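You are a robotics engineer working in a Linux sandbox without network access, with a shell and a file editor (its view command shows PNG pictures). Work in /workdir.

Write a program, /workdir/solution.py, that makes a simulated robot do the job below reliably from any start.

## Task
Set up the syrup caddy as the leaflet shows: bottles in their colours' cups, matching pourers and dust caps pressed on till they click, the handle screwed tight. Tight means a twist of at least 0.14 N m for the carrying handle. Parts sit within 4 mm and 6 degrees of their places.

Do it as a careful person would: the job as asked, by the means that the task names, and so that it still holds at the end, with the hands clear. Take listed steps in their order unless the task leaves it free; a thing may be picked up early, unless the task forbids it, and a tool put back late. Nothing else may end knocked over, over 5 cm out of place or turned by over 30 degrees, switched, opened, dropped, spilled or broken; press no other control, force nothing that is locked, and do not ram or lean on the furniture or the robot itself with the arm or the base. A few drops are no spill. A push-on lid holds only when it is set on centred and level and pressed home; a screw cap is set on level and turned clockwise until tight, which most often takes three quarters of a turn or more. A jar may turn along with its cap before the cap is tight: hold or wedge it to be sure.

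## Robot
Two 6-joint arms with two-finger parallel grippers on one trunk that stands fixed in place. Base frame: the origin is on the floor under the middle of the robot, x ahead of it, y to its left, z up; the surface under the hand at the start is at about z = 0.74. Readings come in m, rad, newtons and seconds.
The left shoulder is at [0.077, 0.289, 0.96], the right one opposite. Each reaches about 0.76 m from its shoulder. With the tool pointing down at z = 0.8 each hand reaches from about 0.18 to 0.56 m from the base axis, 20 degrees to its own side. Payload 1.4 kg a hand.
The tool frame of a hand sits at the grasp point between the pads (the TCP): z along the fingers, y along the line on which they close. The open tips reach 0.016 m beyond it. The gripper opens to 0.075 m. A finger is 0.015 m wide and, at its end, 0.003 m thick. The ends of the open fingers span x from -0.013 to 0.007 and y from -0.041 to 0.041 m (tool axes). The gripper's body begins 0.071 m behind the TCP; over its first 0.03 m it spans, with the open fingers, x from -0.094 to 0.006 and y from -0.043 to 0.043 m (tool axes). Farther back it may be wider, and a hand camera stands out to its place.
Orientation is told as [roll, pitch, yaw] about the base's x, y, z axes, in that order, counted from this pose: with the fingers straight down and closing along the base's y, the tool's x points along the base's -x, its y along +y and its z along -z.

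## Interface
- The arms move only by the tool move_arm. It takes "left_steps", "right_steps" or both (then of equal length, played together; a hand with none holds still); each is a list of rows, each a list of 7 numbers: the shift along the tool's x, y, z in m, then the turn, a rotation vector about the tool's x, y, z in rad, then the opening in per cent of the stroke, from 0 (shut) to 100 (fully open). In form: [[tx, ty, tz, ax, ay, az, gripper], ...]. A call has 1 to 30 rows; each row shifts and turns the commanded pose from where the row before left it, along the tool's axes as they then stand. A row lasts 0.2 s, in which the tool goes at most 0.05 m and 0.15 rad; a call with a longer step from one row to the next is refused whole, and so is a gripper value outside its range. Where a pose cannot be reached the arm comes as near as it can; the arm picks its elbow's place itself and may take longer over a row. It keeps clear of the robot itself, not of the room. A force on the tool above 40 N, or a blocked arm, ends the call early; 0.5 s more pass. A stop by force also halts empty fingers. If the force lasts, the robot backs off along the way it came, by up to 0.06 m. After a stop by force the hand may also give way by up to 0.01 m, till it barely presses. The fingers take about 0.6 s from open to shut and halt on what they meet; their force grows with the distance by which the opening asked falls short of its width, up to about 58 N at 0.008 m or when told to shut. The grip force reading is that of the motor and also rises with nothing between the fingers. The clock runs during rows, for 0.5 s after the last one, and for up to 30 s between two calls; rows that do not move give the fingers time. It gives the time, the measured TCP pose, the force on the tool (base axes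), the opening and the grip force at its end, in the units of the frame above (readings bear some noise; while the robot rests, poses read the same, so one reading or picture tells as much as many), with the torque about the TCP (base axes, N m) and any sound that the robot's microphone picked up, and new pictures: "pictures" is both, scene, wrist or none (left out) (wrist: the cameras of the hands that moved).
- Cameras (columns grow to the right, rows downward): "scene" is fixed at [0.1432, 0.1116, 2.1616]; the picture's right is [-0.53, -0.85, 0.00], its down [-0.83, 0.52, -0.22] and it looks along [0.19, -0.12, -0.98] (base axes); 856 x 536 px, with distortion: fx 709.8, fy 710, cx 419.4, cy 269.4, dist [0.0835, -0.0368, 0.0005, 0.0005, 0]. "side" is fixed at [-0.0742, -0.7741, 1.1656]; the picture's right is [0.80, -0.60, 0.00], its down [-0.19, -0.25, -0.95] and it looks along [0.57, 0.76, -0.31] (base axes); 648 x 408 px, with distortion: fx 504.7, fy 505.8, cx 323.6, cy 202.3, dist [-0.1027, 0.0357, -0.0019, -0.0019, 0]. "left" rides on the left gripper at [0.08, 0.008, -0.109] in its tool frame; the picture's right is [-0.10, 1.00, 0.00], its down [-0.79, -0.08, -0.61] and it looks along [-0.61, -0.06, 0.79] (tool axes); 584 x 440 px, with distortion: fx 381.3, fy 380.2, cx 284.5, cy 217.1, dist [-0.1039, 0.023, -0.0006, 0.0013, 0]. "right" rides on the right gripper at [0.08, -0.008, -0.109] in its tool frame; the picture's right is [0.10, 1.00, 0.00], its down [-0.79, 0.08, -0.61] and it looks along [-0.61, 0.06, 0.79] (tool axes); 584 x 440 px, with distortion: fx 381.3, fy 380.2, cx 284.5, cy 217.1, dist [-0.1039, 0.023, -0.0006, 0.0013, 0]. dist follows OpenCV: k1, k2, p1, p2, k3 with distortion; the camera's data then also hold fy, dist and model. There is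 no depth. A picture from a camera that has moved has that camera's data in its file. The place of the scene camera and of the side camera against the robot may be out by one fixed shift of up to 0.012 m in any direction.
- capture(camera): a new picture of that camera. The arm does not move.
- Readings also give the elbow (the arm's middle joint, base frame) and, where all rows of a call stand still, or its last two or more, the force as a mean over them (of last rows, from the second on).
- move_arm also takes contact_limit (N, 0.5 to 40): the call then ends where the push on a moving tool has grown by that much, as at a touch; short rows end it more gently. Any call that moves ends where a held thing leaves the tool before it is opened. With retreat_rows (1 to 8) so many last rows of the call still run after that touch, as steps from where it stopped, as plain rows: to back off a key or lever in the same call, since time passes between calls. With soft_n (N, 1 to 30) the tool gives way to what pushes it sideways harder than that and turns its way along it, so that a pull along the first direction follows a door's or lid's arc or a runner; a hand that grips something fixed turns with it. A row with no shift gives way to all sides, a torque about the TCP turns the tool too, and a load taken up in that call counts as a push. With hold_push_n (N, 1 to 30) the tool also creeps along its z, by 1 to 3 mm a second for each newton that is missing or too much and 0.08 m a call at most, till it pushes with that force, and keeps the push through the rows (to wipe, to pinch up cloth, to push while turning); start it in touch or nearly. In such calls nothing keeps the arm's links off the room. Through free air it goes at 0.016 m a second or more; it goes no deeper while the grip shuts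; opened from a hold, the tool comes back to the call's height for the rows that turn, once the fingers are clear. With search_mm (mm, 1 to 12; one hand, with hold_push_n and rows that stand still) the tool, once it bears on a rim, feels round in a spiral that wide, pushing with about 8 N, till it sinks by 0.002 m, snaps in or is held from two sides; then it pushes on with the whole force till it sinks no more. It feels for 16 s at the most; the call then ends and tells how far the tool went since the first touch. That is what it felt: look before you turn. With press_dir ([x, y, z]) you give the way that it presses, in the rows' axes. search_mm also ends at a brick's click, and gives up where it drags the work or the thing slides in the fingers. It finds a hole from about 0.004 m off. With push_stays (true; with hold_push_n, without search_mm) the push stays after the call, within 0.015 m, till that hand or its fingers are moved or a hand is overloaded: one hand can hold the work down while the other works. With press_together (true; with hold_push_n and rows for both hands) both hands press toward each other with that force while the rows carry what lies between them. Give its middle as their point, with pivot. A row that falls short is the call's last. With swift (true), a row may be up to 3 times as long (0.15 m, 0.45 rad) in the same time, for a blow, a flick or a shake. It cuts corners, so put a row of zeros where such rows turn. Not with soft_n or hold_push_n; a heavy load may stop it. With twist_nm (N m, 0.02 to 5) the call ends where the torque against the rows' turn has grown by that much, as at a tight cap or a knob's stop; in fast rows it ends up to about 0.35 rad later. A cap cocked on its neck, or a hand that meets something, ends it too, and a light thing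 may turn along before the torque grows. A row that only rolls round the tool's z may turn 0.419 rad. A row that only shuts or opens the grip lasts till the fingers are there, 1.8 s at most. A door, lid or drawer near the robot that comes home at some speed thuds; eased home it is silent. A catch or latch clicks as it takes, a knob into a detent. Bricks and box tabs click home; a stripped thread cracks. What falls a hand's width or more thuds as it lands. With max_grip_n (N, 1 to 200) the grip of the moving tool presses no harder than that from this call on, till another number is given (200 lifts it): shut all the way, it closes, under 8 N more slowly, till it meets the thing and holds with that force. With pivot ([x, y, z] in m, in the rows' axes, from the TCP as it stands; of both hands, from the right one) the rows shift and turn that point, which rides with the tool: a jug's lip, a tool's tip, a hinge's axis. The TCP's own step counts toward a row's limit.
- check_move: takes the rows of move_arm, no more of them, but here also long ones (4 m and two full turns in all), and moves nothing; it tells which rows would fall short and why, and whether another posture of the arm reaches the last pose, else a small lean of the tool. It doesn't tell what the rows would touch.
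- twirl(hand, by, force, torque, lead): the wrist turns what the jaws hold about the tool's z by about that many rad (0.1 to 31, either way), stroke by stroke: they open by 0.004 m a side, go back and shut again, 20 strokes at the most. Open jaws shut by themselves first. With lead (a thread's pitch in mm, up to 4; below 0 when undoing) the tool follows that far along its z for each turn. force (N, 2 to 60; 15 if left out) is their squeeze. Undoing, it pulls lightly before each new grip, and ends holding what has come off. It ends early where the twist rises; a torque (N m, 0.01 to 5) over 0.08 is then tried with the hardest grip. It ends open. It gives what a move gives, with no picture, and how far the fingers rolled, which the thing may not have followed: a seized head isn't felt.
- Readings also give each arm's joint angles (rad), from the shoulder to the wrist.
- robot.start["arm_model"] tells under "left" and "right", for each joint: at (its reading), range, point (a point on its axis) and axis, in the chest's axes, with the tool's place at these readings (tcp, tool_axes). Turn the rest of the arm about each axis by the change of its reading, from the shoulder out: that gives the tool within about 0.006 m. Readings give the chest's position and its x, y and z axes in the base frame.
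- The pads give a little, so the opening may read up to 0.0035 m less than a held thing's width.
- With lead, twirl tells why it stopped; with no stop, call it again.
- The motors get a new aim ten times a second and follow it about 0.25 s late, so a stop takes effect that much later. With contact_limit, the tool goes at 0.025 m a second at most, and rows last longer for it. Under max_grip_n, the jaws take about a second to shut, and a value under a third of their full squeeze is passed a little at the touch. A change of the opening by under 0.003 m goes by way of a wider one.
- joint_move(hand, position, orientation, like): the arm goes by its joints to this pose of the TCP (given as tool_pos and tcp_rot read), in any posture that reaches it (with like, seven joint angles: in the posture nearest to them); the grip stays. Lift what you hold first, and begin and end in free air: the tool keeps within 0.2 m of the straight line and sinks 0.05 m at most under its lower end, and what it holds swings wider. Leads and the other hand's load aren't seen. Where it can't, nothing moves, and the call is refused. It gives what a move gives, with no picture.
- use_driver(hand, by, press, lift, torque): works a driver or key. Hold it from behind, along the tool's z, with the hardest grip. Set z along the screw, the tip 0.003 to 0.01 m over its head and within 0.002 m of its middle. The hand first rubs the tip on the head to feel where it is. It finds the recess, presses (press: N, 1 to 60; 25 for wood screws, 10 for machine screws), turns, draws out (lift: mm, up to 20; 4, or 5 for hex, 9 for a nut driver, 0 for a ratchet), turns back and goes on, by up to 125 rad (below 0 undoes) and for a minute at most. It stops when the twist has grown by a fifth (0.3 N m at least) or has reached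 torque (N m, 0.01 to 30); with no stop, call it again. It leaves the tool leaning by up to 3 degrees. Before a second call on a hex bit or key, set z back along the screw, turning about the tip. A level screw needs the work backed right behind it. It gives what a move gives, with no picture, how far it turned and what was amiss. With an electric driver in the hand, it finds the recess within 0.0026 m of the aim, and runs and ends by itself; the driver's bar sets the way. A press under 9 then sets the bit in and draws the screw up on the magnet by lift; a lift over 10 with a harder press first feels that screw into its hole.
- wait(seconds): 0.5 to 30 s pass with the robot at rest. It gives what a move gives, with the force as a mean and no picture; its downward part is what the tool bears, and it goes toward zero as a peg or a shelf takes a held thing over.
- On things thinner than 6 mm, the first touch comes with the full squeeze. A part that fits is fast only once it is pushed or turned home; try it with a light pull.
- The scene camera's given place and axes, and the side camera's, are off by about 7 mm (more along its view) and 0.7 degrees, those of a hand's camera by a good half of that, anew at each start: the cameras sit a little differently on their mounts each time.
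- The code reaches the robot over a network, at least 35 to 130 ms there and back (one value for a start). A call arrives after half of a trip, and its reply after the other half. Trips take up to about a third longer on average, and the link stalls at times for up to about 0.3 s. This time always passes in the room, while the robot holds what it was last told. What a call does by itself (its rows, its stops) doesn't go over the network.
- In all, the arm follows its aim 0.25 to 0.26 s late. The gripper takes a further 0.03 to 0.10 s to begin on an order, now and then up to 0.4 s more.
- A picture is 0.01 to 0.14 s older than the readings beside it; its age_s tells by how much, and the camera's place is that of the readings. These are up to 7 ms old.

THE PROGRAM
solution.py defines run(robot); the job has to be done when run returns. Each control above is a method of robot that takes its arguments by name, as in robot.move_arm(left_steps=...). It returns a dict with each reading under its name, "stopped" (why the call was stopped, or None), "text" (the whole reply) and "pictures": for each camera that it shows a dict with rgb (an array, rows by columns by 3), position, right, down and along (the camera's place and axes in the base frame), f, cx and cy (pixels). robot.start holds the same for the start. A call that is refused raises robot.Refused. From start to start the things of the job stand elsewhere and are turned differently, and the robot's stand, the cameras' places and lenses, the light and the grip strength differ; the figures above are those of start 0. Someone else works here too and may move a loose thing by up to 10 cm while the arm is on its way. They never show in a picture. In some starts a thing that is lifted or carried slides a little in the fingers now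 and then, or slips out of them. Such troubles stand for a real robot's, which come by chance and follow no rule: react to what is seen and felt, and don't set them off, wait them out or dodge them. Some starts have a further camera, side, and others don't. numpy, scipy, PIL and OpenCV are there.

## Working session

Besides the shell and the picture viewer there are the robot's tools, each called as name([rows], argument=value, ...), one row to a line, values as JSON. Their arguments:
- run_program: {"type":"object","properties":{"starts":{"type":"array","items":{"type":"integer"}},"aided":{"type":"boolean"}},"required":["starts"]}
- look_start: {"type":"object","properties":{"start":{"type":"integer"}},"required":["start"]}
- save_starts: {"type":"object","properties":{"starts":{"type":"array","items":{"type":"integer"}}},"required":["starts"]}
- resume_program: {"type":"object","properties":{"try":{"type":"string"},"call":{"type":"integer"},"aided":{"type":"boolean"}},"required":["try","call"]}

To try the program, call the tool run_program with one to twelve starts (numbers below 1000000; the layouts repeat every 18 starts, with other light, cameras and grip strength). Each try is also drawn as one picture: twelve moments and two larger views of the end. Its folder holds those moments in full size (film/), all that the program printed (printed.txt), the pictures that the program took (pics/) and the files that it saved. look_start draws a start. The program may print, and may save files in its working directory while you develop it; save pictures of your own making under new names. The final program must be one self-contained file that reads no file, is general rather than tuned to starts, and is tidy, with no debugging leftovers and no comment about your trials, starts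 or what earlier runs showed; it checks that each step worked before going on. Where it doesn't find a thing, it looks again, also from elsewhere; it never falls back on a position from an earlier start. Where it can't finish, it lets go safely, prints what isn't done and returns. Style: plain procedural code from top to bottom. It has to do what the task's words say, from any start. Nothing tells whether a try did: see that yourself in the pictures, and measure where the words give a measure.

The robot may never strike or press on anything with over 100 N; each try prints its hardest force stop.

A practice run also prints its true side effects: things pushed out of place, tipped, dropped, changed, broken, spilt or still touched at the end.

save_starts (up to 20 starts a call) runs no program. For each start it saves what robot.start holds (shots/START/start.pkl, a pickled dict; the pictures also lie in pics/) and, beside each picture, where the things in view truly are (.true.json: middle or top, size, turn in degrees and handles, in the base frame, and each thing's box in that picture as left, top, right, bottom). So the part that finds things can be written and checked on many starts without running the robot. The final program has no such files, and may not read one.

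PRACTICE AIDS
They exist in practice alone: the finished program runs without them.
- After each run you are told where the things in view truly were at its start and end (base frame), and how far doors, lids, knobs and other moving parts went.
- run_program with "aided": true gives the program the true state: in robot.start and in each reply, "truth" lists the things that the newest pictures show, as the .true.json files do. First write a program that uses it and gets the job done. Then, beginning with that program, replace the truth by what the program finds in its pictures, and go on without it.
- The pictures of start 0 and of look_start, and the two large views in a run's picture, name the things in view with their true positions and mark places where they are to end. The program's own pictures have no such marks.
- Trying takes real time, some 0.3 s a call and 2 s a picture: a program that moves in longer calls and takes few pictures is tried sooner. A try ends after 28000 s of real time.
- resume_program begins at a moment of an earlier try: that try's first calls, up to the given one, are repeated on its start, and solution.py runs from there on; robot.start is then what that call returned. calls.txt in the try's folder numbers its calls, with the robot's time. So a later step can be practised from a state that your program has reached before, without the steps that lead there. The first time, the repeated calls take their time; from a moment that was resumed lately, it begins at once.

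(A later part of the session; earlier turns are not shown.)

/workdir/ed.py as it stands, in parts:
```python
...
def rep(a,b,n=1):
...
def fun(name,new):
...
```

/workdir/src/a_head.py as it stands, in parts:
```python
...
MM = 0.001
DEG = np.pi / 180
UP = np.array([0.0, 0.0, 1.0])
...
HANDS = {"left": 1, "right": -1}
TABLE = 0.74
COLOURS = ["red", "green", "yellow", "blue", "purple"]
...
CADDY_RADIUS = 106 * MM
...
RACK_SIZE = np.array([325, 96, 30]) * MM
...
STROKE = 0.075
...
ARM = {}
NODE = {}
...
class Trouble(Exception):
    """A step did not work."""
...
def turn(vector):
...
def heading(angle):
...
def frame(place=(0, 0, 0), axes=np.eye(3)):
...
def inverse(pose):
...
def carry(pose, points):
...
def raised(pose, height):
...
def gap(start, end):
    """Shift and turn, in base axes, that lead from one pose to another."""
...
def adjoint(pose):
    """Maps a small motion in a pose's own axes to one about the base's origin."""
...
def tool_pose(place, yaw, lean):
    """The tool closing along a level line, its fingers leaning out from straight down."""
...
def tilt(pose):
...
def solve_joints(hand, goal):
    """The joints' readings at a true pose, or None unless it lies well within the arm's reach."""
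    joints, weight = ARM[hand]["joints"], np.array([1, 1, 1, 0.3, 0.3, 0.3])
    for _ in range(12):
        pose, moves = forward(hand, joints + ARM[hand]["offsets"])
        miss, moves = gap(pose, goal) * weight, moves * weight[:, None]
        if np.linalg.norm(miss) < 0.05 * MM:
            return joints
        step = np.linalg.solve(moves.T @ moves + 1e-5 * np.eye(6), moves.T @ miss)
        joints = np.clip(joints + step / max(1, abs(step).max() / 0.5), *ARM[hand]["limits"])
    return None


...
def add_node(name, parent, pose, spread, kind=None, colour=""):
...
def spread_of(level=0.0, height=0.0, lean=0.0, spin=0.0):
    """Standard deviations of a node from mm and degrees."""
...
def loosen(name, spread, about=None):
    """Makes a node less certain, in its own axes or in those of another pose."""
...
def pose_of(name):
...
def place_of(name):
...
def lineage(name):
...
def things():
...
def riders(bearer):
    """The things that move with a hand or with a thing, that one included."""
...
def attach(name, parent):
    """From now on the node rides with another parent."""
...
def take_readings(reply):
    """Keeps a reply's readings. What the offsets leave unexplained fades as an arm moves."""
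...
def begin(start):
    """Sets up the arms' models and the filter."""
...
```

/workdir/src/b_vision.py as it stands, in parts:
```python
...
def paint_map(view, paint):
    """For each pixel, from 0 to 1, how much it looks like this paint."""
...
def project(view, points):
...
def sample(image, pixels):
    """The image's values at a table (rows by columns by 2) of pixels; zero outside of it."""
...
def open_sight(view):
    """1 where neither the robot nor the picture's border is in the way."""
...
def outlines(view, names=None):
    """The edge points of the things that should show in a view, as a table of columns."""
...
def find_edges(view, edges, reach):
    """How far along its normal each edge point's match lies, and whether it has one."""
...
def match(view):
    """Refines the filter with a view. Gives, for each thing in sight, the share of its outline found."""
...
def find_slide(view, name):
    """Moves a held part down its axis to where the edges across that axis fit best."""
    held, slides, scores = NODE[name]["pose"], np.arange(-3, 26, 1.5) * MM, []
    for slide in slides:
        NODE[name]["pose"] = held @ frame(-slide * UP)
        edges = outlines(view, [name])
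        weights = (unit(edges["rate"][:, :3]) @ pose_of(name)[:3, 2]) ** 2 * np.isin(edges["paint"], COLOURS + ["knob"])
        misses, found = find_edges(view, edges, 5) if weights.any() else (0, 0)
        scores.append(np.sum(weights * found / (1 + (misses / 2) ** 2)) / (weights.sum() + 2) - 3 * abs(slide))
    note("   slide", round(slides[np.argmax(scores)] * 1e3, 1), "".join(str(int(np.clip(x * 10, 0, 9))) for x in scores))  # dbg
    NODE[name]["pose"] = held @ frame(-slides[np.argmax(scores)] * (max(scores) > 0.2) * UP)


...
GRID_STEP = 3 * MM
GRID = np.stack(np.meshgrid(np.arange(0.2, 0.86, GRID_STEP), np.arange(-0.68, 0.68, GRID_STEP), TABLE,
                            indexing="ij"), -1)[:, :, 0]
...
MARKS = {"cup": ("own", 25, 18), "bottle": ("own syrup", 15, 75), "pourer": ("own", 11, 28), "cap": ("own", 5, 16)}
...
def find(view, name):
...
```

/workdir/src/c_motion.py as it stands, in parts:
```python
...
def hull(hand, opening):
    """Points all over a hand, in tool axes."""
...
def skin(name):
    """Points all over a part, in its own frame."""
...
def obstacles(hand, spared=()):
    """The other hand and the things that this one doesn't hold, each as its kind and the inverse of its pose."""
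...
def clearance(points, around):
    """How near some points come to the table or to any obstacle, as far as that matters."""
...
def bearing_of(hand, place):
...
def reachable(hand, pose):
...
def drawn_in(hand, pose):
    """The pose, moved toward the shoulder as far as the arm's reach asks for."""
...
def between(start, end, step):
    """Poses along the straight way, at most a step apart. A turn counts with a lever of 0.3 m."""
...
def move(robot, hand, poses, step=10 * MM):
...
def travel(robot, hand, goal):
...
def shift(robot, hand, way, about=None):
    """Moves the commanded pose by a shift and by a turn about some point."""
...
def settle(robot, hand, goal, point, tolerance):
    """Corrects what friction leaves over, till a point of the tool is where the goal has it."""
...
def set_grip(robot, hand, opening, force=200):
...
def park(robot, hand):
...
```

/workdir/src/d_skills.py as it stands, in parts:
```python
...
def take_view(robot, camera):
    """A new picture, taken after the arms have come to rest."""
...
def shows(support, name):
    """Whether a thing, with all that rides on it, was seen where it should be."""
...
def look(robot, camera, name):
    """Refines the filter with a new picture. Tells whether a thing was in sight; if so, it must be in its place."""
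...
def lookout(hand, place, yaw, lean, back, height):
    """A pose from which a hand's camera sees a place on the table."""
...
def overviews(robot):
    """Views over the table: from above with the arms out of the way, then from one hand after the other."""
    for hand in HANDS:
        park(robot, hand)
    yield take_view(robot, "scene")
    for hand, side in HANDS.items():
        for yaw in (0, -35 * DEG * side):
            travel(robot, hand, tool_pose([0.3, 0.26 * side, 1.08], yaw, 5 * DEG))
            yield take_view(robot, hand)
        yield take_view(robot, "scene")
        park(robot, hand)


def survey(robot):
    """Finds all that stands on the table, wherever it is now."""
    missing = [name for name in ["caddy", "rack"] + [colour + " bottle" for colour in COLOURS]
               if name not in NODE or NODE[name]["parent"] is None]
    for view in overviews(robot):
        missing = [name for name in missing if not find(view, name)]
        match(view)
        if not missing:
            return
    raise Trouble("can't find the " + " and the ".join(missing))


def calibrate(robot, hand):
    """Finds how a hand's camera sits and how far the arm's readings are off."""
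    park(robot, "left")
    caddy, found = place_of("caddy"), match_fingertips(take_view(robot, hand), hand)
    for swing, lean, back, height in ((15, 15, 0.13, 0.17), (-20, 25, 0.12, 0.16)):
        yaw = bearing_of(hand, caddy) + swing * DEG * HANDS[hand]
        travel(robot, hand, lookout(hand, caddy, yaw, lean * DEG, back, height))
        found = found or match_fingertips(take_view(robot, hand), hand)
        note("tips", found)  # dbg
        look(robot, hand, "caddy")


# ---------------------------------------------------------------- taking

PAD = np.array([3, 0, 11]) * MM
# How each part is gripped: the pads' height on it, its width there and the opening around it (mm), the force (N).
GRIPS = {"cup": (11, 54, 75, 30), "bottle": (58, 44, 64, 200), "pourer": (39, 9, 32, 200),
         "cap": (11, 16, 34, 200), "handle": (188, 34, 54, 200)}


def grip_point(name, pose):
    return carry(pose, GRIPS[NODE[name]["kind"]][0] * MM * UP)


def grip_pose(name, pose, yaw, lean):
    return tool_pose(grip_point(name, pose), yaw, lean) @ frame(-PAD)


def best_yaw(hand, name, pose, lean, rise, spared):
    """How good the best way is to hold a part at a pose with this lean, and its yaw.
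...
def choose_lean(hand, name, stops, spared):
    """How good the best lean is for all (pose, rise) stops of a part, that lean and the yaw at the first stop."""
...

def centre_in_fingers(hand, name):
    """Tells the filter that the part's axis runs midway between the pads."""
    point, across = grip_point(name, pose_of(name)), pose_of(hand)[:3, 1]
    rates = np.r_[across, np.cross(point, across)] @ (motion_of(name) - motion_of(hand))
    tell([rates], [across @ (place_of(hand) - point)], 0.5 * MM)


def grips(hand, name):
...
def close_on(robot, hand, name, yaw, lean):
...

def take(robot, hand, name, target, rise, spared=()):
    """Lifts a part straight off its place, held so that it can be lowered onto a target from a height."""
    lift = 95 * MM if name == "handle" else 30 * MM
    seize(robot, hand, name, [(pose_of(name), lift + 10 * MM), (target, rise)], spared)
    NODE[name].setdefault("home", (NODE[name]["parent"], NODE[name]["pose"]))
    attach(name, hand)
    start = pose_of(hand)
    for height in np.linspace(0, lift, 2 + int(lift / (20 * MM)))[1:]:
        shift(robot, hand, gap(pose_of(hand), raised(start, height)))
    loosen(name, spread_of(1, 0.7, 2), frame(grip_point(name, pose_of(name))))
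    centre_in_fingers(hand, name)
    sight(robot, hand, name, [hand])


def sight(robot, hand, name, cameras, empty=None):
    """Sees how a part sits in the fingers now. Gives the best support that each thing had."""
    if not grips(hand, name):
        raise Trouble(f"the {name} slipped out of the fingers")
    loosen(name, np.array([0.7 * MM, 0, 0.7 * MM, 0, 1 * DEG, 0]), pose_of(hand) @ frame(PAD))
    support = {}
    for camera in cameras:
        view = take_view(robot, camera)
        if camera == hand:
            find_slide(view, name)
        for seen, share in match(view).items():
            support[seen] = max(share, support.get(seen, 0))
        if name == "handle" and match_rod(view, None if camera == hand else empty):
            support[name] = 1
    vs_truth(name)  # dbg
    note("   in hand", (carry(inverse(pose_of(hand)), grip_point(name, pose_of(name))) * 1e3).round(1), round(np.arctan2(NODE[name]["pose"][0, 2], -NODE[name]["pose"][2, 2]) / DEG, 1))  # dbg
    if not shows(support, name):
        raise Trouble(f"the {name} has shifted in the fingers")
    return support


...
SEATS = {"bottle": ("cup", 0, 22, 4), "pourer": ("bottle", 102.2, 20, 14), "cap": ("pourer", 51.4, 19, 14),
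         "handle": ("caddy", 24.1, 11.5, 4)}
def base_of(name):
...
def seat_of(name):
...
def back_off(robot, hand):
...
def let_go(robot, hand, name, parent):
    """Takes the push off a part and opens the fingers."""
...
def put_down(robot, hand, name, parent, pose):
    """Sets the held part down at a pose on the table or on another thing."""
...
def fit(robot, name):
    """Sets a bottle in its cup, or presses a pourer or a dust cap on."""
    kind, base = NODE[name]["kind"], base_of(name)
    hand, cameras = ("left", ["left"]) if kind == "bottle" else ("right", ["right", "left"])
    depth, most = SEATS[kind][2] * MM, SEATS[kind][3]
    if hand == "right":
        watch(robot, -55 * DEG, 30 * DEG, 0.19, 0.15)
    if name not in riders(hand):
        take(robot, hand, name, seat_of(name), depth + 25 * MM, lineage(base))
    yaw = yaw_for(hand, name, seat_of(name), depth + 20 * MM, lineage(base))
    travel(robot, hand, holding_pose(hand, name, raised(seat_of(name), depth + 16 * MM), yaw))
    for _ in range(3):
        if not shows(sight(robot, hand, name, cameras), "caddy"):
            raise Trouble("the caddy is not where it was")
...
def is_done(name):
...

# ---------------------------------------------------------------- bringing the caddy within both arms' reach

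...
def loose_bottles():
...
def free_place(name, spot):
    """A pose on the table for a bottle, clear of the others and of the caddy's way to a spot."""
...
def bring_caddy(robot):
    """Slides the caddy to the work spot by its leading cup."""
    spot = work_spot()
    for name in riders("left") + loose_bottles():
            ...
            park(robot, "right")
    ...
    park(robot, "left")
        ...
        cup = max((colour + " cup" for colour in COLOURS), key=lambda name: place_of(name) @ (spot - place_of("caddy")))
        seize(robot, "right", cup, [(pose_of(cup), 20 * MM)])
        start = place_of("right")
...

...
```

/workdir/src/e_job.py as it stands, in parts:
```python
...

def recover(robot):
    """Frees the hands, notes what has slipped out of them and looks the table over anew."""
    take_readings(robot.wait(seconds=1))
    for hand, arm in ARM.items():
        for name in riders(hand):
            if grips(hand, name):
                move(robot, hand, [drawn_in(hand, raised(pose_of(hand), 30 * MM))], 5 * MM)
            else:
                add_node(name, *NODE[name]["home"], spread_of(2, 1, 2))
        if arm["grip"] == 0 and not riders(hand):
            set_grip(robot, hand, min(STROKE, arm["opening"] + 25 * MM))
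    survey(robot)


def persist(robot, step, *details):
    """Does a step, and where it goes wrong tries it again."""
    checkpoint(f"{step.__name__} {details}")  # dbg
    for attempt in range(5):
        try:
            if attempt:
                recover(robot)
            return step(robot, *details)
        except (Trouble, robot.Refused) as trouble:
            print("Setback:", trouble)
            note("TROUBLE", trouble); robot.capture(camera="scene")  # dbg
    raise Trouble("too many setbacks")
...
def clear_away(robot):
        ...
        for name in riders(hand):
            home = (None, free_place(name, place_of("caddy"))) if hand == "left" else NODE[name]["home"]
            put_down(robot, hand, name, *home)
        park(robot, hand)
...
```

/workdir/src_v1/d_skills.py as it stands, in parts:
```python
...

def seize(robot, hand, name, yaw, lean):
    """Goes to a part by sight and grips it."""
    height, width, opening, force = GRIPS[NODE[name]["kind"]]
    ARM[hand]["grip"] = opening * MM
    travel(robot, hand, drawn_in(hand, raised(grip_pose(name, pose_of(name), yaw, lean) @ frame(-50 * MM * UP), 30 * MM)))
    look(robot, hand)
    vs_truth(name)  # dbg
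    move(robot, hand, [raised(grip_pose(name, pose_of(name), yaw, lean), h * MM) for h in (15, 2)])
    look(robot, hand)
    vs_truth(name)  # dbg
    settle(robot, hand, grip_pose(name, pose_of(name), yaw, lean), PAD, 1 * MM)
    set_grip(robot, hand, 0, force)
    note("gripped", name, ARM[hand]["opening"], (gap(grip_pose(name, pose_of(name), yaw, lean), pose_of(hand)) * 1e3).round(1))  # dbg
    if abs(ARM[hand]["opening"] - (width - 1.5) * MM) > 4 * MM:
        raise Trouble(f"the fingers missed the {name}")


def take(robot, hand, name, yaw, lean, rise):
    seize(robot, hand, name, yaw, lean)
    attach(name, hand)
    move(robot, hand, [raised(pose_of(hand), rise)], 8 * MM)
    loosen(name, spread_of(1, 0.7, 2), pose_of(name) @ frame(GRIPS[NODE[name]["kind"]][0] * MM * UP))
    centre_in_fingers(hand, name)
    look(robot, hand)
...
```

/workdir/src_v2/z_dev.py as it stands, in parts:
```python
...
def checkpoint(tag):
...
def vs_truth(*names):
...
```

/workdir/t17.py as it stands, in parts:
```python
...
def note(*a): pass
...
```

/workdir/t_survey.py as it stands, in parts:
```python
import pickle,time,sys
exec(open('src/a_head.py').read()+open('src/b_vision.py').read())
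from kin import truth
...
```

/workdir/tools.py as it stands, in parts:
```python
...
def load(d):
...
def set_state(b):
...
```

```bash
cd /workdir && cat ed.py; cat > t18.py <<'E'
exec(open('/workdir/tools.py').read())
for r in ('015_start3','015_start23'):
    L=load(r);s=L[0]['out'];begin(s)
    for h in HANDS:
        print(r,h,ARM[h]['joints'],ARM[h]['limits'][1][3],place_of(h))
        goal=tool_pose([0.25, 0.42 * HANDS[h], 1.03], 0, 20 * DEG)
        print([None if solve_joints(h,p) is None else round(float(solve_joints(h,p)[3]),2) for p in between(pose_of(h),goal,.015)])
for i in range(18):
    s=pickle.load(open(f'shots/{i}/start.pkl','rb'));begin(s)
    print(i,[(ARM[h]['joints'][3],place_of(h).round(2).tolist(),[None if solve_joints(h,p) is None else round(float(solve_joints(h,p)[3]),2) for p in [tool_pose([0.3, 0.26 * HANDS[h], 1.08], y*DEG*HANDS[h], 5 * DEG) for y in (0,-35)]]) for h in HANDS], ARM['left']['points'][0].round(3))
E
python3 t18.py
```

```text
import glob
def rep(a,b,n=1):
    hit=[f for f in glob.glob('/workdir/src/*.py') if a in open(f).read()]
    assert len(hit)==1,(hit,a[:80]);s=open(hit[0]).read();assert n is None or s.count(a)==n,(s.count(a),a[:80]);open(hit[0],'w').write(s.replace(a,b))
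def fun(name,new):
    import re
    hit=[f for f in glob.glob('/workdir/src/[a-y]*.py') if f'\ndef {name}(' in open(f).read()];assert len(hit)==1,(hit,name)
    s=open(hit[0]).read();a=s.index(f'\ndef {name}(')+1;m=re.search(r'\n\n\n',s[a:]);b=a+m.start()+1 if m else len(s)
    if not new.strip(): s=s[:a-2]+s[b:]
    else: s=s[:a]+new.strip('\n')+'\n'+s[b:]
    open(hit[0],'w').write(s)
015_start3 left [0.585 0.349 1.475 1.312 1.566 0.579] 1.3858899999999998 [0.3191 0.0987 0.9642]
[1.3, 1.28, 1.27, 1.26, 1.25, 1.25, 1.24, 1.24, 1.24, 1.24, 1.24, 1.24, 1.24, 1.24, 1.25, 1.25, 1.25, 1.25, 1.26, 1.26, 1.26, 1.27, 1.28]
015_start3 right [-0.677  0.08   1.557  1.503  1.578 -0.674] 1.3858899999999998 [ 0.2412 -0.4825  1.0267]
[None, None, None, None, 1.36, 1.33, 1.3, 1.27]
015_start23 left [-0.48   0.101  1.789  1.253  1.578 -0.475] 1.3858899999999998 [0.2792 0.4381 0.9625]
[1.25, 1.25, 1.25, 1.25, 1.26, 1.26, 1.27, 1.28]
015_start23 right [-0.682  0.063  1.581  1.492  1.58  -0.675] 1.3858899999999998 [ 0.2377 -0.4814  1.0254]
[None, None, None, None, 1.36, 1.33, 1.3, 1.28]
0 [(np.float64(1.304), [0.32, 0.11, 0.96], [None, None]), (np.float64(1.497), [0.24, -0.48, 1.03], [None, None])] [0.06  0.3   0.919]
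1 [(np.float64(1.398), [0.28, 0.43, 1.0], [None, None]), (np.float64(1.454), [0.32, -0.23, 1.01], [None, None])] [0.06  0.3   0.919]
2 [(np.float64(1.398), [0.27, 0.05, 0.99], [None, None]), (np.float64(1.492), [0.24, -0.49, 1.02], [None, None])] [0.06  0.3   0.919]
3 [(np.float64(1.312), [0.32, 0.1, 0.96], [None, None]), (np.float64(1.503), [0.24, -0.48, 1.03], [None, None])] [0.06  0.3   0.919]
4 [(np.float64(1.314), [0.27, 0.04, 0.96], [None, None]), (np.float64(1.464), [0.22, -0.5, 1.02], [None, None])] [0.06  0.3   0.919]
5 [(np.float64(1.253), [0.28, 0.44, 0.96], [None, None]), (np.float64(1.248), [0.24, -0.48, 0.96], [None, None])] [0.06  0.3   0.919]
6 [(np.float64(1.328), [0.27, 0.03, 0.96], [None, None]), (np.float64(1.248), [0.22, -0.5, 0.96], [None, None])] [0.06  0.3   0.919]
7 [(np.float64(1.401), [0.31, 0.12, 0.99], [None, None]), (np.float64(1.4), [0.24, -0.48, 1.0], [None, None])] [0.06  0.3   0.919]
8 [(np.float64(1.288), [0.27, 0.06, 0.96], [None, None]), (np.float64(1.248), [0.24, -0.49, 0.96], [None, None])] [0.06  0.3   0.919]
9 [(np.float64(1.346), [0.28, 0.44, 0.99], [None, None]), (np.float64(1.51), [0.24, -0.49, 1.03], [None, None])] [0.06  0.3   0.919]
10 [(np.float64(1.29), [0.27, 0.06, 0.96], [None, None]), (np.float64(1.253), [0.23, -0.49, 0.96], [None, None])] [0.06  0.3   0.919]
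11 [(np.float64(1.25), [0.3, 0.39, 0.96], [None, None]), (np.float64(1.508), [0.32, -0.28, 1.03], [None, None])] [0.06  0.3   0.919]
12 [(np.float64(1.342), [0.27, 0.02, 0.96], [None, None]), (np.float64(1.271), [0.34, -0.26, 0.96], [None, None])] [0.06  0.3   0.919]
13 [(np.float64(1.255), [0.28, 0.44, 0.96], [None, None]), (np.float64(1.421), [0.24, -0.48, 1.01], [None, None])] [0.06  0.3   0.919]
14 [(np.float64(1.257), [0.29, 0.43, 0.96], [None, None]), (np.float64(1.379), [0.23, -0.5, 1.0], [None, None])] [0.06  0.3   0.919]
15 [(np.float64(1.44), [0.31, 0.12, 1.0], [None, None]), (np.float64(1.255), [0.25, -0.48, 0.96], [None, None])] [0.06  0.3   0.919]
16 [(np.float64(1.346), [0.27, 0.01, 0.96], [None, None]), (np.float64(1.246), [0.21, -0.51, 0.96], [None, None])] [0.06  0.3   0.919]
17 [(np.float64(1.335), [0.32, 0.08, 0.96], [None, None]), (np.float64(1.33), [0.27, -0.58, 0.96], [None, None])] [0.06  0.3   0.919]
```

```bash
cd /workdir && grep CHECKPOINT runs/015_start16/notes.txt | awk '{printf "%s:%s%s ", $1,$4,$5}'; echo; cat > t19.py <<'E'
exec(open('/workdir/tools.py').read())
import re
for r in ('015_start16','015_start20','015_start21','015_start24'):
  out=[]
  for l in open(f'runs/{r}/notes.txt'):
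    m=re.match(r"(\d+) CHECKPOINT fit \('(.*)',",l)
    if m:
        set_state(open(f'runs/{r}/cp_{m[1]}.bin','rb').read());n=m[2]
        out.append(n[0]+n.split()[1][0]+':'+'/'.join('%.0f'%(best_yaw('right',n,seat_of(n),la*DEG,.04,lineage(base_of(n))+[n])[0]*1e3) for la in (55,60,70)))
  print(r,*out)
print(ARM['left']['limits'])
h='right';sh=ARM[h]['points'][0]*[1,1,0]+TABLE*UP
for lean,z in ((-35,.01),(-35,.08),(-30,.01),(-30,.08),(0,.01),(55,.06),(60,.06)):
    print(lean,z,[ (rr,[sw for sw in range(0,181,15) if reachable(h,tool_pose(sh+rr*heading(0)+z*UP,sw*DEG,lean*DEG))][::1] [-1:], reachable(h,tool_pose(sh+rr*heading(0)+z*UP,0,lean*DEG))) for rr in (.2,.25,.3,.35,.4,.45,.5)])
E
python3 t19.py
```

```text
0:() 4:('left',) 12:('right',) 21:() 37:() 82:() 126:() 171:() 209:() 252:('bluepourer',) 298:('yellowpourer',) 347:('purplepourer',) 391:('greenpourer',) 437:('redpourer',) 484:('bluecap',) 531:('yellowcap',) 584:('purplecap',) 636:('greencap',) 683:('redcap',) 729:() 778:nut 1088:() 
015_start16 bp:-20/-19/-19 yp:18/18/17 pp:6/6/7 gp:18/18/18 rp:18/18/18 bc:17/17/10 yc:17/17/13 pc:1/0/1 gc:18/18/18 rc:18/18/18
015_start20 bp:-18/-16/-18 yp:18/18/17 pp:6/7/8 gp:18/18/18 rp:18/18/18 bc:17/17/9 yc:17/17/13 pc:2/2/2 gc:18/18/18 rc:18/18/18
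015_start21 bp:-24/-24/-23 pp:10/5/5 yp:18/18/18 rp:18/18/18 gp:18/18/18 bc:16/15/10 pc:6/6/3 yc:18/18/14 rc:18/18/18 gc:18/18/18
015_start24 bp:-17/-16/-12 yp:18/18/17 pp:3/4/6 gp:18/18/18 rp:18/18/18 bc:17/14/9 yc:17/17/13 pc:-1/-0/0 gc:18/18/18 rc:18/18/18
(array([-2.50309, -1.45589,  0.55   , -1.45589,  0.11491, -1.97949]), array([2.93942, 1.97949, 2.97433, 1.38589, 3.02669, 1.97949]))
-35 0.01 [(0.2, [135], True), (0.25, [135], True), (0.3, [120], False), (0.35, [120], False), (0.4, [120], False), (0.45, [120], False), (0.5, [120], False)]
-35 0.08 [(0.2, [135], True), (0.25, [135], True), (0.3, [120], False), (0.35, [120], False), (0.4, [120], False), (0.45, [120], False), (0.5, [120], False)]
-30 0.01 [(0.2, [135], True), (0.25, [135], True), (0.3, [120], True), (0.35, [120], False), (0.4, [120], False), (0.45, [120], False), (0.5, [120], False)]
-30 0.08 [(0.2, [135], True), (0.25, [135], True), (0.3, [120], False), (0.35, [120], False), (0.4, [120], False), (0.45, [120], False), (0.5, [120], False)]
0 0.01 [(0.2, [120], True), (0.25, [120], True), (0.3, [105], True), (0.35, [105], True), (0.4, [105], True), (0.45, [105], True), (0.5, [105], False)]
55 0.06 [(0.2, [60], False), (0.25, [75], False), (0.3, [75], True), (0.35, [75], True), (0.4, [75], True), (0.45, [75], True), (0.5, [75], True)]
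60 0.06 [(0.2, [60], False), (0.25, [60], False), (0.3, [75], False), (0.35, [75], True), (0.4, [75], True), (0.45, [75], True), (0.5, [75], True)]
```

```bash
cd /workdir && python3 ov.py 015_start13 1 1.3 42 >/dev/null
```

```text
(no output)
```

View /workdir/v/a.png

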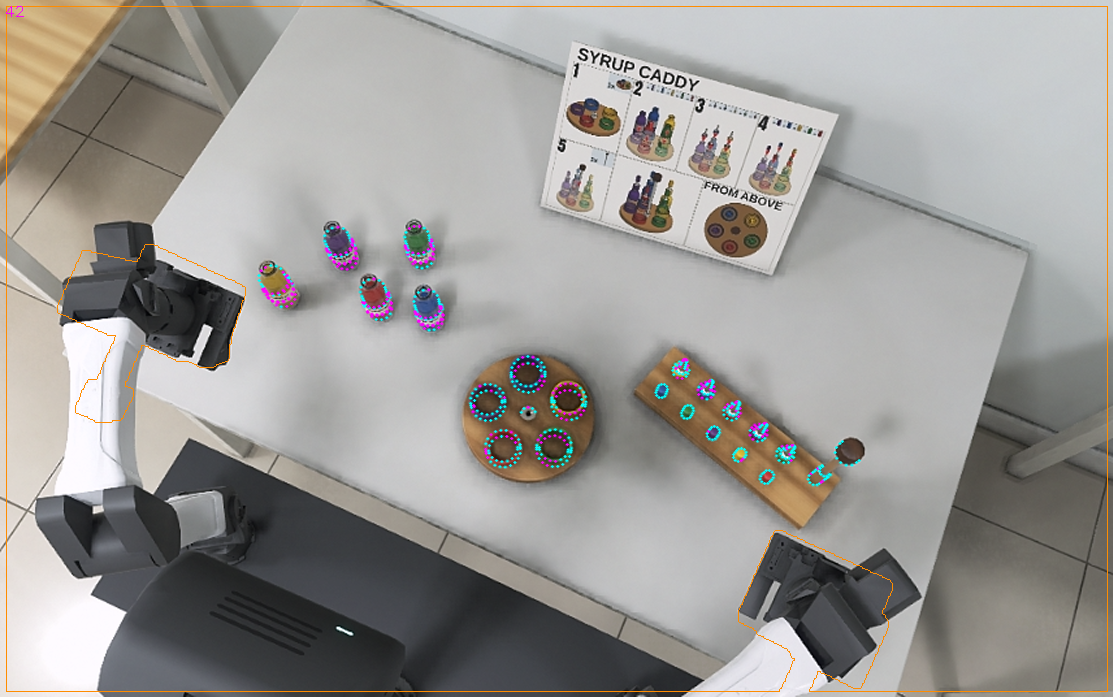

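```bash
cd /workdir && cp -r src src_v3 && cat > p1.py <<'E'
from ed import *
rep('''    joints, weight = ARM[hand]["joints"], np.array([1, 1, 1, 0.3, 0.3, 0.3])
''','''    joints, weight = ARM[hand]["joints"], np.array([1, 1, 1, 0.3, 0.3, 0.3])
    low, high = np.minimum(ARM[hand]["limits"][0], joints), np.maximum(ARM[hand]["limits"][1], joints)
''')
rep('''/ 0.5), *ARM[hand]["limits"])''','''/ 0.5), low, high)''')
rep('np.arange(-3, 26, 1.5) * MM','np.arange(-3, 38, 1.5) * MM')
rep('''            travel(robot, hand, tool_pose([0.3, 0.26 * side, 1.08], yaw, 5 * DEG))''','''            travel(robot, hand, tool_pose([0.28, 0.27 * side, 1.0], yaw, 15 * DEG))''')
open('src/b_vision.py','a').write('''

# ---------------------------------------------------------------- searching for a part that fell

# The middle of each part's colour along its axis, and how high that axis is when the part lies, in mm.
LYING = {"bottle": (48, 22.3), "pourer": (25, 12.6), "cap": (12, 7.9)}


def floor_under(place):
    """What a part would fall onto at a place (None is the table), and the height of its top."""
    if all(abs(carry(inverse(pose_of("rack")), place))[:2] < RACK_SIZE[:2] / 2):
        return "rack", TABLE + RACK_SIZE[2]
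    if np.linalg.norm((place - place_of("caddy"))[:2]) < CADDY_RADIUS:
        return "caddy", TABLE + 22 * MM
    return None, TABLE


def patches(view, name, near):
    """Where a part's colour shows with no other part to account for it, the nearest to a place first."""
    colour, grid = NODE[name]["colour"], GRID + 20 * MM * UP
    shown = paint_map(view, MARKS[NODE[name]["kind"]][0].replace("own", colour)) * open_sight(view)
    for other in things():
        if other != name and NODE[other]["colour"] == colour:
            corners = project(view, carry(pose_of(other), skin(other) * [1.3, 1.3, 1.1]))
            cv2.fillConvexPoly(shown, cv2.convexHull(corners.round().astype(np.int32)), 0)
    width = round(2 * LYING[NODE[name]["kind"]][1] * MM / GRID_STEP) | 1
    plan = (sample(shown, project(view, grid)) > 0.6).astype(np.uint8)
    plan = cv2.morphologyEx(cv2.medianBlur(plan, 3), cv2.MORPH_CLOSE, np.ones((width, width)))
    _, _, stats, middles = cv2.connectedComponentsWithStats(plan)
    places = [grid[0, 0] + GRID_STEP * np.array([row, column, 0])
              for (column, row), area in zip(middles[1:], stats[1:, 4]) if 0.15 < area / width ** 2 < 8]
    return sorted(places, key=lambda place: np.linalg.norm(place - near))


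def resting_poses(view, name, patch):
    """Ways in which a part could stand or lie so that its colour shows at a patch, each as parent and pose."""
    middle, radius = np.array(LYING[NODE[name]["kind"]]) * MM
    eye = place_of(view["camera"])
    lying = [(turn(yaw * DEG * UP) @ turn([0, np.pi / 2, 0]), radius) for yaw in range(0, 360, 15)]
    for parent in (None, "rack", "caddy"):
        floor = floor_under(place_of(parent))[1]
        for axes, height in [(np.eye(3), middle)] + lying:
            place = eye + (patch - eye) * (floor + height - eye[2]) / (patch[2] - eye[2])
            if floor_under(place)[0] == parent:
                yield parent, inverse(pose_of(parent)) @ frame(place, axes) @ frame(-middle * UP)


def lay_on(view, name, parent, pose):
    """Fits one part alone to a view, from a first guess. Gives the share of its outline found, its parent and pose."""
    NODE[name].update(parent=parent, pose=pose)
    middle = frame(carry(pose_of(name), LYING[NODE[name]["kind"]][0] * MM * UP))
    ways = adjoint(middle) * (spread_of(8, 0.5, 2, 12) if tilt(pose) > 45 * DEG else spread_of(8, 1))
    for reach in (20, 14, 9, 6, 4, 2.5, 2.5):
        edges = outlines(view, [name])
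        if len(edges["owner"]) < 10:
            return 0, parent, pose
        misses, found = find_edges(view, edges, reach)
        rates, weights = edges["rate"] @ ways, found / (reach ** 2 + 9 * misses ** 2)
        step = np.linalg.solve(rates.T * weights @ rates + np.eye(6), rates.T * weights @ misses)
        step = adjoint(inverse(pose_of(name))) @ ways @ step
        NODE[name]["pose"] = NODE[name]["pose"] @ frame(step[:3], turn(step[3:]))
    return np.sum(found / (1 + misses ** 2)) / (len(found) + 10), parent, NODE[name]["pose"]


def find_resting(view, name, near):
    """Gives a fallen part the pose that fits a view best: back where it came from, on its seat or near a place."""
    guesses = [NODE[name]["home"], (base_of(name), frame((SEATS[NODE[name]["kind"]][1] + 2) * MM * UP))]
    for patch in patches(view, name, near)[:1]:
        guesses += resting_poses(view, name, patch)
    fits = [lay_on(view, name, *guess) for guess in guesses]
    note("resting", name, " ".join("%.0f" % (fit[0] * 100) for fit in fits))  # dbg
    add_node(name, *max(fits, key=lambda fit: fit[0])[1:], spread_of(2, 2, 5))
''')
fun('survey','''
def survey(robot):
    """Finds all that stands on the table, wherever it is now."""
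    missing = [name for name in ["caddy", "rack"] + [colour + " bottle" for colour in COLOURS]
               if name not in NODE or NODE[name]["parent"] is None and not NODE[name].get("fallen")]
    for view in overviews(robot):
        missing = [name for name in missing if not find(view, name)]
        match(view)
        if not missing:
            return
    raise Trouble("can't find the " + " and the ".join(missing))


def inspect(robot, hand, name, place):
    """Looks at a place from several sides. Tells whether two looks in a row showed a fallen part."""
    points, seen = hull(hand, STROKE), 0
    add_node(name, None, frame(np.r_[place[:2], floor_under(place)[1]]), spread_of(20))
    for swing in (0, 30, -30, 0):
        yaw = bearing_of(hand, place) + swing * DEG * HANDS[hand]
        poses = [lookout(hand, place, yaw, 15 * DEG, 0.75 * height - 0.03, height) for height in np.arange(0.06, 0.25, 0.02)]
        for pose in poses:
            if reachable(hand, pose) and clearance(carry(pose, points), obstacles(hand)) > 25 * MM:
                travel(robot, hand, pose)
                view = take_view(robot, hand)
                if not seen:
                    find_resting(view, name, place)
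                seen = seen + 1 if match(view).get(name, 0) > 0.45 else 0
                vs_truth(name)  # dbg
                break
        if seen == 2:
            return True
    return False


def find_fallen(robot, name):
    """Finds where and how a part that slipped out has come to rest."""
    fell = pose_of(name)
    places = patches(next(overviews(robot)), name, fell[:3, 3])
    places = [place for place in places if np.linalg.norm(place - fell[:3, 3]) < 0.3]
    note("patches", np.round(places[:4], 3).tolist(), "fell", fell[:3, 3].round(3))  # dbg
    if not any(inspect(robot, hand_for(name), name, place) for place in places[:1] + [fell[:3, 3]] + places[1:3]):
        add_node(name, None, fell, spread_of(20))
        raise Trouble(f"can't find the {name}")
''')
fun('seize','''
def seize(robot, hand, name, yaw, lean):
    """Goes to a part by sight and grips it."""
    ARM[hand]["grip"] = GRIPS[NODE[name]["kind"]][2] * MM
    travel(robot, hand, drawn_in(hand, raised(grip_pose(name, pose_of(name), yaw, lean) @ frame(-50 * MM * UP), 30 * MM)))
    loosen(lineage(name)[-1], spread_of(3), frame(place_of(name)))
    seen = look(robot, hand, name)
    move(robot, hand, [raised(grip_pose(name, pose_of(name), yaw, lean), height * MM) for height in (15, 2)])
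    if not (look(robot, hand, name) or seen):
        raise Trouble(f"the {name} is hidden from the hand's camera")
    close_on(robot, hand, name, yaw, lean)


def lift(robot, hand, name, height):
    """Raises the gripped part straight up, and sees how it sits in the fingers."""
    attach(name, hand)
    start = pose_of(hand)
    for rise in np.linspace(0, height, 2 + int(height / (20 * MM)))[1:]:
        shift(robot, hand, gap(pose_of(hand), raised(start, rise)))
    loosen(name, spread_of(1, 0.7, 2), frame(grip_point(name, pose_of(name)), pose_of(name)[:3, :3]))
    centre_in_fingers(hand, name)
    sight(robot, hand, name, [hand])
''')
fun('take','''
def take(robot, hand, name, target, rise, spared=()):
    """Lifts a standing part off its place, held so that it can be lowered onto a target from a height."""
    height = 95 * MM if name == "handle" else 30 * MM
    seize(robot, hand, name, *choose_grip(hand, name, [(pose_of(name), height + 10 * MM), (target, rise)], spared))
    NODE[name].update(home=(NODE[name]["parent"], NODE[name]["pose"]), fallen=False)
    lift(robot, hand, name, height)
''')
rep('''def centre_in_fingers(''','''def choose_grip(hand, name, stops, spared=()):
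    """The yaw and the lean to grip a part with."""
    score, lean, yaw = choose_lean(hand, name, stops, [*lineage(name), *spared])
    if score < -6 * MM:
        raise Trouble(f"there is no room to grip the {name}")
    return yaw, lean


def centre_in_fingers(''')
rep('''seize(robot, "right", cup, [(pose_of(cup), 20 * MM)])''','''seize(robot, "right", cup, *choose_grip("right", cup, [(pose_of(cup), 20 * MM)]))''')
rep('''def grip_point(name, pose):''','''def hand_for(name):
    return "left" if NODE[name]["kind"] == "bottle" else "right"


def grip_point(name, pose):''')
rep('''    if not shows(support, name):
        raise Trouble(f"the {name} has shifted''','''    if not shows(support, name) or np.linalg.norm(grip_point(name, NODE[name]["pose"]) - PAD) > 20 * MM:
        raise Trouble(f"the {name} has shifted''')
rep('''    hand, cameras = ("left", ["left"]) if kind == "bottle" else ("right", ["right", "left"])
    depth, most = SEATS[kind][2] * MM, SEATS[kind][3]
''','''    hand, cameras = hand_for(name), ["left"] if kind == "bottle" else ["right", "left"]
    depth, most = SEATS[kind][2] * MM, SEATS[kind][3]
    if name not in riders(hand) and tilt(pose_of(name)) > 45 * DEG:
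        take_lying(robot, hand, name)
''')
rep('''# ---------------------------------------------------------------- bringing the caddy''','''# ---------------------------------------------------------------- taking a part that lies on its side

def has_room(hand, name, pose, yaw, lean):
    """Whether a part at a pose can be gripped and lifted in this way."""
    tool, points = grip_pose(name, pose, yaw, lean), hull(hand, GRIPS[NODE[name]["kind"]][2] * MM)
    return (reachable(hand, tool) and reachable(hand, raised(tool, 70 * MM))
            and clearance(carry(tool, points), obstacles(hand, [name])) > -2 * MM)


def righting_grip(pose):
    """The yaw and the lean that hold a lying part at the slant at which it can be set upright."""
    return np.arctan2(pose[1, 2], pose[0, 2]), 60 * DEG - tilt(pose)


def lay_out(robot, hand, name):
    """Moves and turns a lying part till there is room for the righting grip."""
    pose, along = pose_of(name), righting_grip(pose_of(name))[0]
    point, around = grip_point(name, pose), obstacles(hand, [name])
    drop = (floor_under(point)[1] - TABLE) * UP
    spots = [point - drop] + [np.array([x, y * HANDS[hand], (point - drop)[2]]) for y in (0.18, 0.26, 0.34) for x in (0.33, 0.37)]
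    for spot in spots:
        for angle in sorted(np.arange(-90, 91, 15) * DEG, key=abs):
            laid = frame(spot, turn(angle * UP)) @ frame(-point) @ pose
            yaw, lean = righting_grip(laid)
            if (all(has_room(hand, name, laid, yaw + play * DEG, lean) for play in (-12, 12))
                    and clearance(carry(raised(laid, 10 * MM), skin(name)), around) > 5 * MM):
                for yaw, lean in [(along + half, lean * DEG) for lean in (10, 25, -10) for half in (0, np.pi)]:
                    if has_room(hand, name, pose, yaw, lean) and has_room(hand, name, laid, yaw + angle, lean):
                        note("lay out", spot.round(3), round(angle / DEG), round(yaw / DEG), round(lean / DEG))  # dbg
                        seize(robot, hand, name, yaw, lean)
                        goal = frame(spot, turn(angle * UP)) @ frame(-point) @ pose_of(hand)
                        lift(robot, hand, name, 30 * MM)
                        travel(robot, hand, raised(goal, 30 * MM))
                        move(robot, hand, [goal], 5 * MM)
                        settle(robot, hand, goal, PAD, 1 * MM)
                        let_go(robot, hand, name, None)
                        back_off(robot, hand)
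                        return look(robot, hand, name)
    raise Trouble(f"there is no room to grip the {name} where it lies")


def take_lying(robot, hand, name):
    """Picks up a lying part and turns the hand back to its usual pose. A bottle is then stood on the table."""
    if not has_room(hand, name, pose_of(name), *righting_grip(pose_of(name))):
        lay_out(robot, hand, name)
    seize(robot, hand, name, *righting_grip(pose_of(name)))
    lift(robot, hand, name, 50 * MM)
    park(robot, hand)
    if hand == "left":
        put_down(robot, hand, name, *NODE[name]["home"])


# ---------------------------------------------------------------- bringing the caddy''')
fun('recover','''
def recover(robot):
    """Frees the hands of all that they don't hold well, and looks the table over anew."""
    take_readings(robot.wait(seconds=1))
    for hand, arm in ARM.items():
        for name in riders(hand):
            if grips(hand, name):
                move(robot, hand, [drawn_in(hand, raised(pose_of(hand), 30 * MM))], 5 * MM)
                try:
                    sight(robot, hand, name, [hand])
                except Trouble:
                    put_down(robot, hand, name, *NODE[name]["home"])
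            elif name == "handle":
                add_node(name, *NODE[name]["home"], spread_of(1, 1, 1))
            else:
                add_node(name, None, frame(np.r_[place_of(name)[:2], floor_under(place_of(name))[1]]), spread_of(20))
                NODE[name]["fallen"] = True
        if arm["grip"] == 0 and not riders(hand):
            set_grip(robot, hand, min(STROKE, arm["opening"] + 35 * MM))
            move(robot, hand, [drawn_in(hand, raised(pose_of(hand), 30 * MM))], 5 * MM)
    survey(robot)
    for name in things():
        if NODE[name].get("fallen") and NODE[name]["parent"] not in HANDS and not is_done(name):
            find_fallen(robot, name)
''')
rep('''            home = (None, free_place(name, place_of("caddy"))) if hand == "left" else NODE[name]["home"]
            put_down(robot, hand, name, *home)''','''            put_down(robot, hand, name, *NODE[name]["home"])''')
E
python3 p1.py && python3 build.py && cat build.py && sed -n '/^70[0-9] /,/^72/p' runs/015_start22/notes.txt | cut -c1-200
```

```text
1842 lines
import sys,glob,re
src=''.join(open(f).read() for f in sorted(glob.glob('/workdir/src/[a-y]_*.py')))
if sys.argv[1:]==['final']:
    src=''.join(l for l in src.splitlines(True) if not l.rstrip().endswith('# dbg'))
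    src=re.sub(r'(?m)^     (persist|for hand)',r'    \1',src)
else:
    src+=open('/workdir/src/z_dev.py').read()+''.join('\n\n'+open(f).read() for f in sys.argv[1:])
compile(src,'solution.py','exec');open('/workdir/solution.py','w').write(src);print(len(src.splitlines()),'lines')
702    look left  0.2s gBot0 pBot8 rBot7 yBot6 Cad6 gCup6 pCup5 rCup8 yCup5
702 lean handle (30, -13, 16)
702 way right 0 [[0.52, -0.41, 1.017]]
705    look right 0.1s Han9
705    TRUTH 
708    look right 0.1s Han1
708    TRUTH 
708 TROUBLE the handle is not where it was
710 way left 0 [[0.25, 0.42, 1.03]]
711 way right 0 [[0.25, -0.42, 1.03]]
714 again caddy 0.8 [-1. -1. -0.  0.  0. -0.]
714 again rack 1.0 [ 3.  5. -0. -0.  0. 35.]
714    look scene 0.2s bBot0 gBot3 pBot1 rBot5 yBot1 bCap8 gCap4 pCap5 rCap3 yCap8 bCup4 gCup8 pCup7 rCup8 yCup8 Han4 bPou4 gPou5 pPou4 rPou5 yPou6 Sle3
714 way left 0 [[0.273, 0.1, 0.84]]
717    look left  0.2s gBot5 pBot8 rBot7 yBot6 Cad6 gCup6 pCup6 rCup9 yCup6
717 lean handle (35, -13, 15)
717 way right 0 [[0.518, -0.408, 1.015]]
720    look right 0.1s Han9
```

```bash
cd /workdir && python3 ov.py 015_start22 2 1 705 708:pre 708 723; for s in 16 20 21 22 24 25 26; do grep -A8 "lean handle" runs/015_start$s/notes.txt | grep "look right\|gripped" | cut -c1-90 | tr '\n' '|'; echo; done
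```

```text
705 Han9
708 Han1
723 Han6
735    look right 0.2s Han5|738    look right 0.2s Han8|741 gripped handle 0.0329 [ 0.1 -0.6  0.5 -0.5  0.4 -4.4]|
716    look right 0.2s Han9|719    look right 0.2s Han8 Sle4|722 gripped handle 0.0329 [-0.  -0.6 -1.   5.  -0.1 -3. ]|
755    look right 0.2s Han8|758    look right 0.2s Han8|761 gripped handle 0.0325 [ 1.1 -0.4  0.4  0.3  2.3 -3.5]|
705    look right 0.1s Han9|708    look right 0.1s Han1|720    look right 0.1s Han9|723    look right 0.1s Han6|727 gripped handle 0.0328 [-0.9 -0.6 -2.  -0.9  8.1  2.1]|
720    look right 0.2s Han9|723    look right 0.2s Han5|725 gripped handle 0.0328 [ 0.1 -0.2 -1.   1.2  0.4  0.1]|
731    look right 0.2s Han9|734    look right 0.2s Han8|740 gripped handle 0.0326 [-0.3  0.2  1.   1.  -1.5 -2.6]|
712    look right 0.2s Han9|715    look right 0.1s Han3|723 gripped handle 0.0328 [-0.3 -0.6 -0.5 -2.6  3.5 -3.6]|
```

View /workdir/v/a.png

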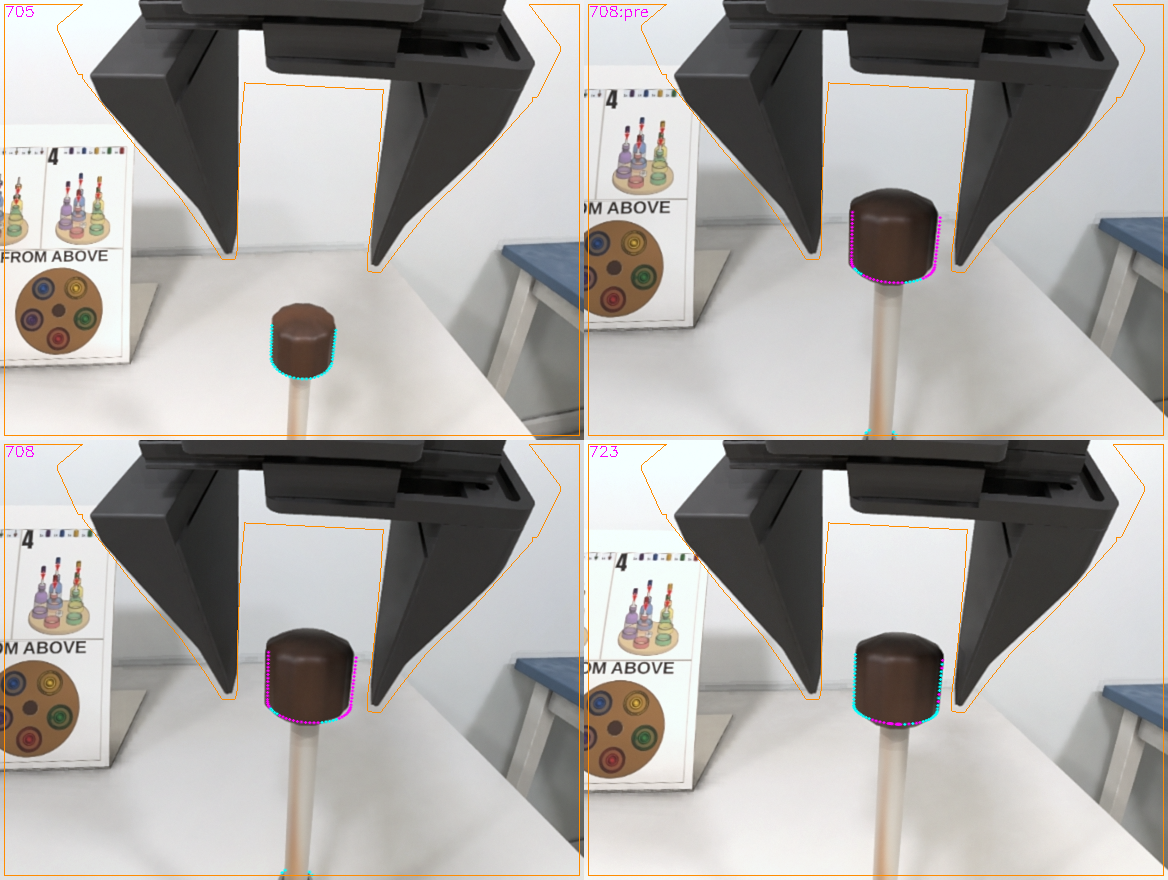

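```bash
cd /workdir && python3 - <<'E'
from ed import *
rep('''    if not (look(robot, hand, name) or seen):''','''    if not (shows(match(take_view(robot, hand)), name) or seen):''')
E
cat > exp8.py <<'E'
_travel = travel
_DROP = {"todo": set(), "arm": None}


def travel(robot, hand, goal):
    held = riders(hand)
    if held and held[0] in _DROP["todo"] and np.linalg.norm(goal[:3, 3] - place_of(hand)) > 0.1:
        _DROP["todo"].discard(held[0]); _DROP["arm"] = hand
    return _travel(robot, hand, goal)


def arm_drops(robot, rng):
    mv = robot.move_arm

    def move_arm(**kw):
        hand = _DROP["arm"]
        if hand:
            _DROP["arm"] = None
            rows = kw[hand + "_steps"]; k = int(len(rows) * rng.uniform(0.15, 0.7))
            rows = [list(r) for r in rows[:k + 5]]
            for r in rows[k:k + 2]: r[6] = min(100, 100 * ARM[hand]["opening"] / STROKE + 25)
            out = dict(mv(**{hand + "_steps": rows})); out["stopped"] = "DROPPED " + riders(hand)[0]
            return out
        return mv(**kw)
    robot.move_arm = move_arm


def experiment(robot):
    rng = np.random.default_rng(int(abs(robot.start["left_tool_pos"][1]) * 1e4))
    arm_drops(robot, rng)
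    begin(robot.start)
    persist(robot, survey)
    for hand in HANDS: persist(robot, calibrate, hand)
    persist(robot, bring_caddy)
    _DROP["todo"] = {f"{c} {k}" for k, n in (("pourer", 3), ("cap", 3)) for c in rng.permutation(COLOURS)[:n]}
    for i in range(5):
        if i == 4: _DROP["todo"] |= {c + " bottle" for c in COLOURS}
        try: persist(robot, fit_next_bottle)
        except Trouble: give_up(robot, loose_bottles() + [n for n in things() if NODE[n].get("fallen")])
    order = sorted(COLOURS, key=lambda colour: -np.linalg.norm(place_of(colour + " cup") - ARM["right"]["points"][0]))
    for kind in ("pourer", "cap"):
        for c in order:
            name = f"{c} {kind}"
            if is_done(base_of(name)) and (name in _DROP["todo"] or kind == "pourer"):
                try: persist(robot, fit, name)
                except Trouble: give_up(robot, [name])


def persist(robot, step, *details):
    checkpoint(f"{step.__name__} {details}")
    for attempt in range(3):
        try:
            if attempt: recover(robot)
            return step(robot, *details)
        except (Trouble, robot.Refused) as trouble:
            note("TROUBLE", trouble); checkpoint("trouble")
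    raise Trouble("too many")


def give_up(robot, names):
    note("GIVE UP", names)
    for n in names: NODE[n]["fallen"] = False
    for hand in HANDS:
        for n in riders(hand):
            park(robot, hand); set_grip(robot, hand, STROKE); add_node(n, "rack", frame([0, 1, 0]), spread_of(1))
    for n in names:
        if NODE[n]["parent"] is None: attach(n, "scene camera")
E
python3 build.py exp8.py
```

```text
1911 lines
```

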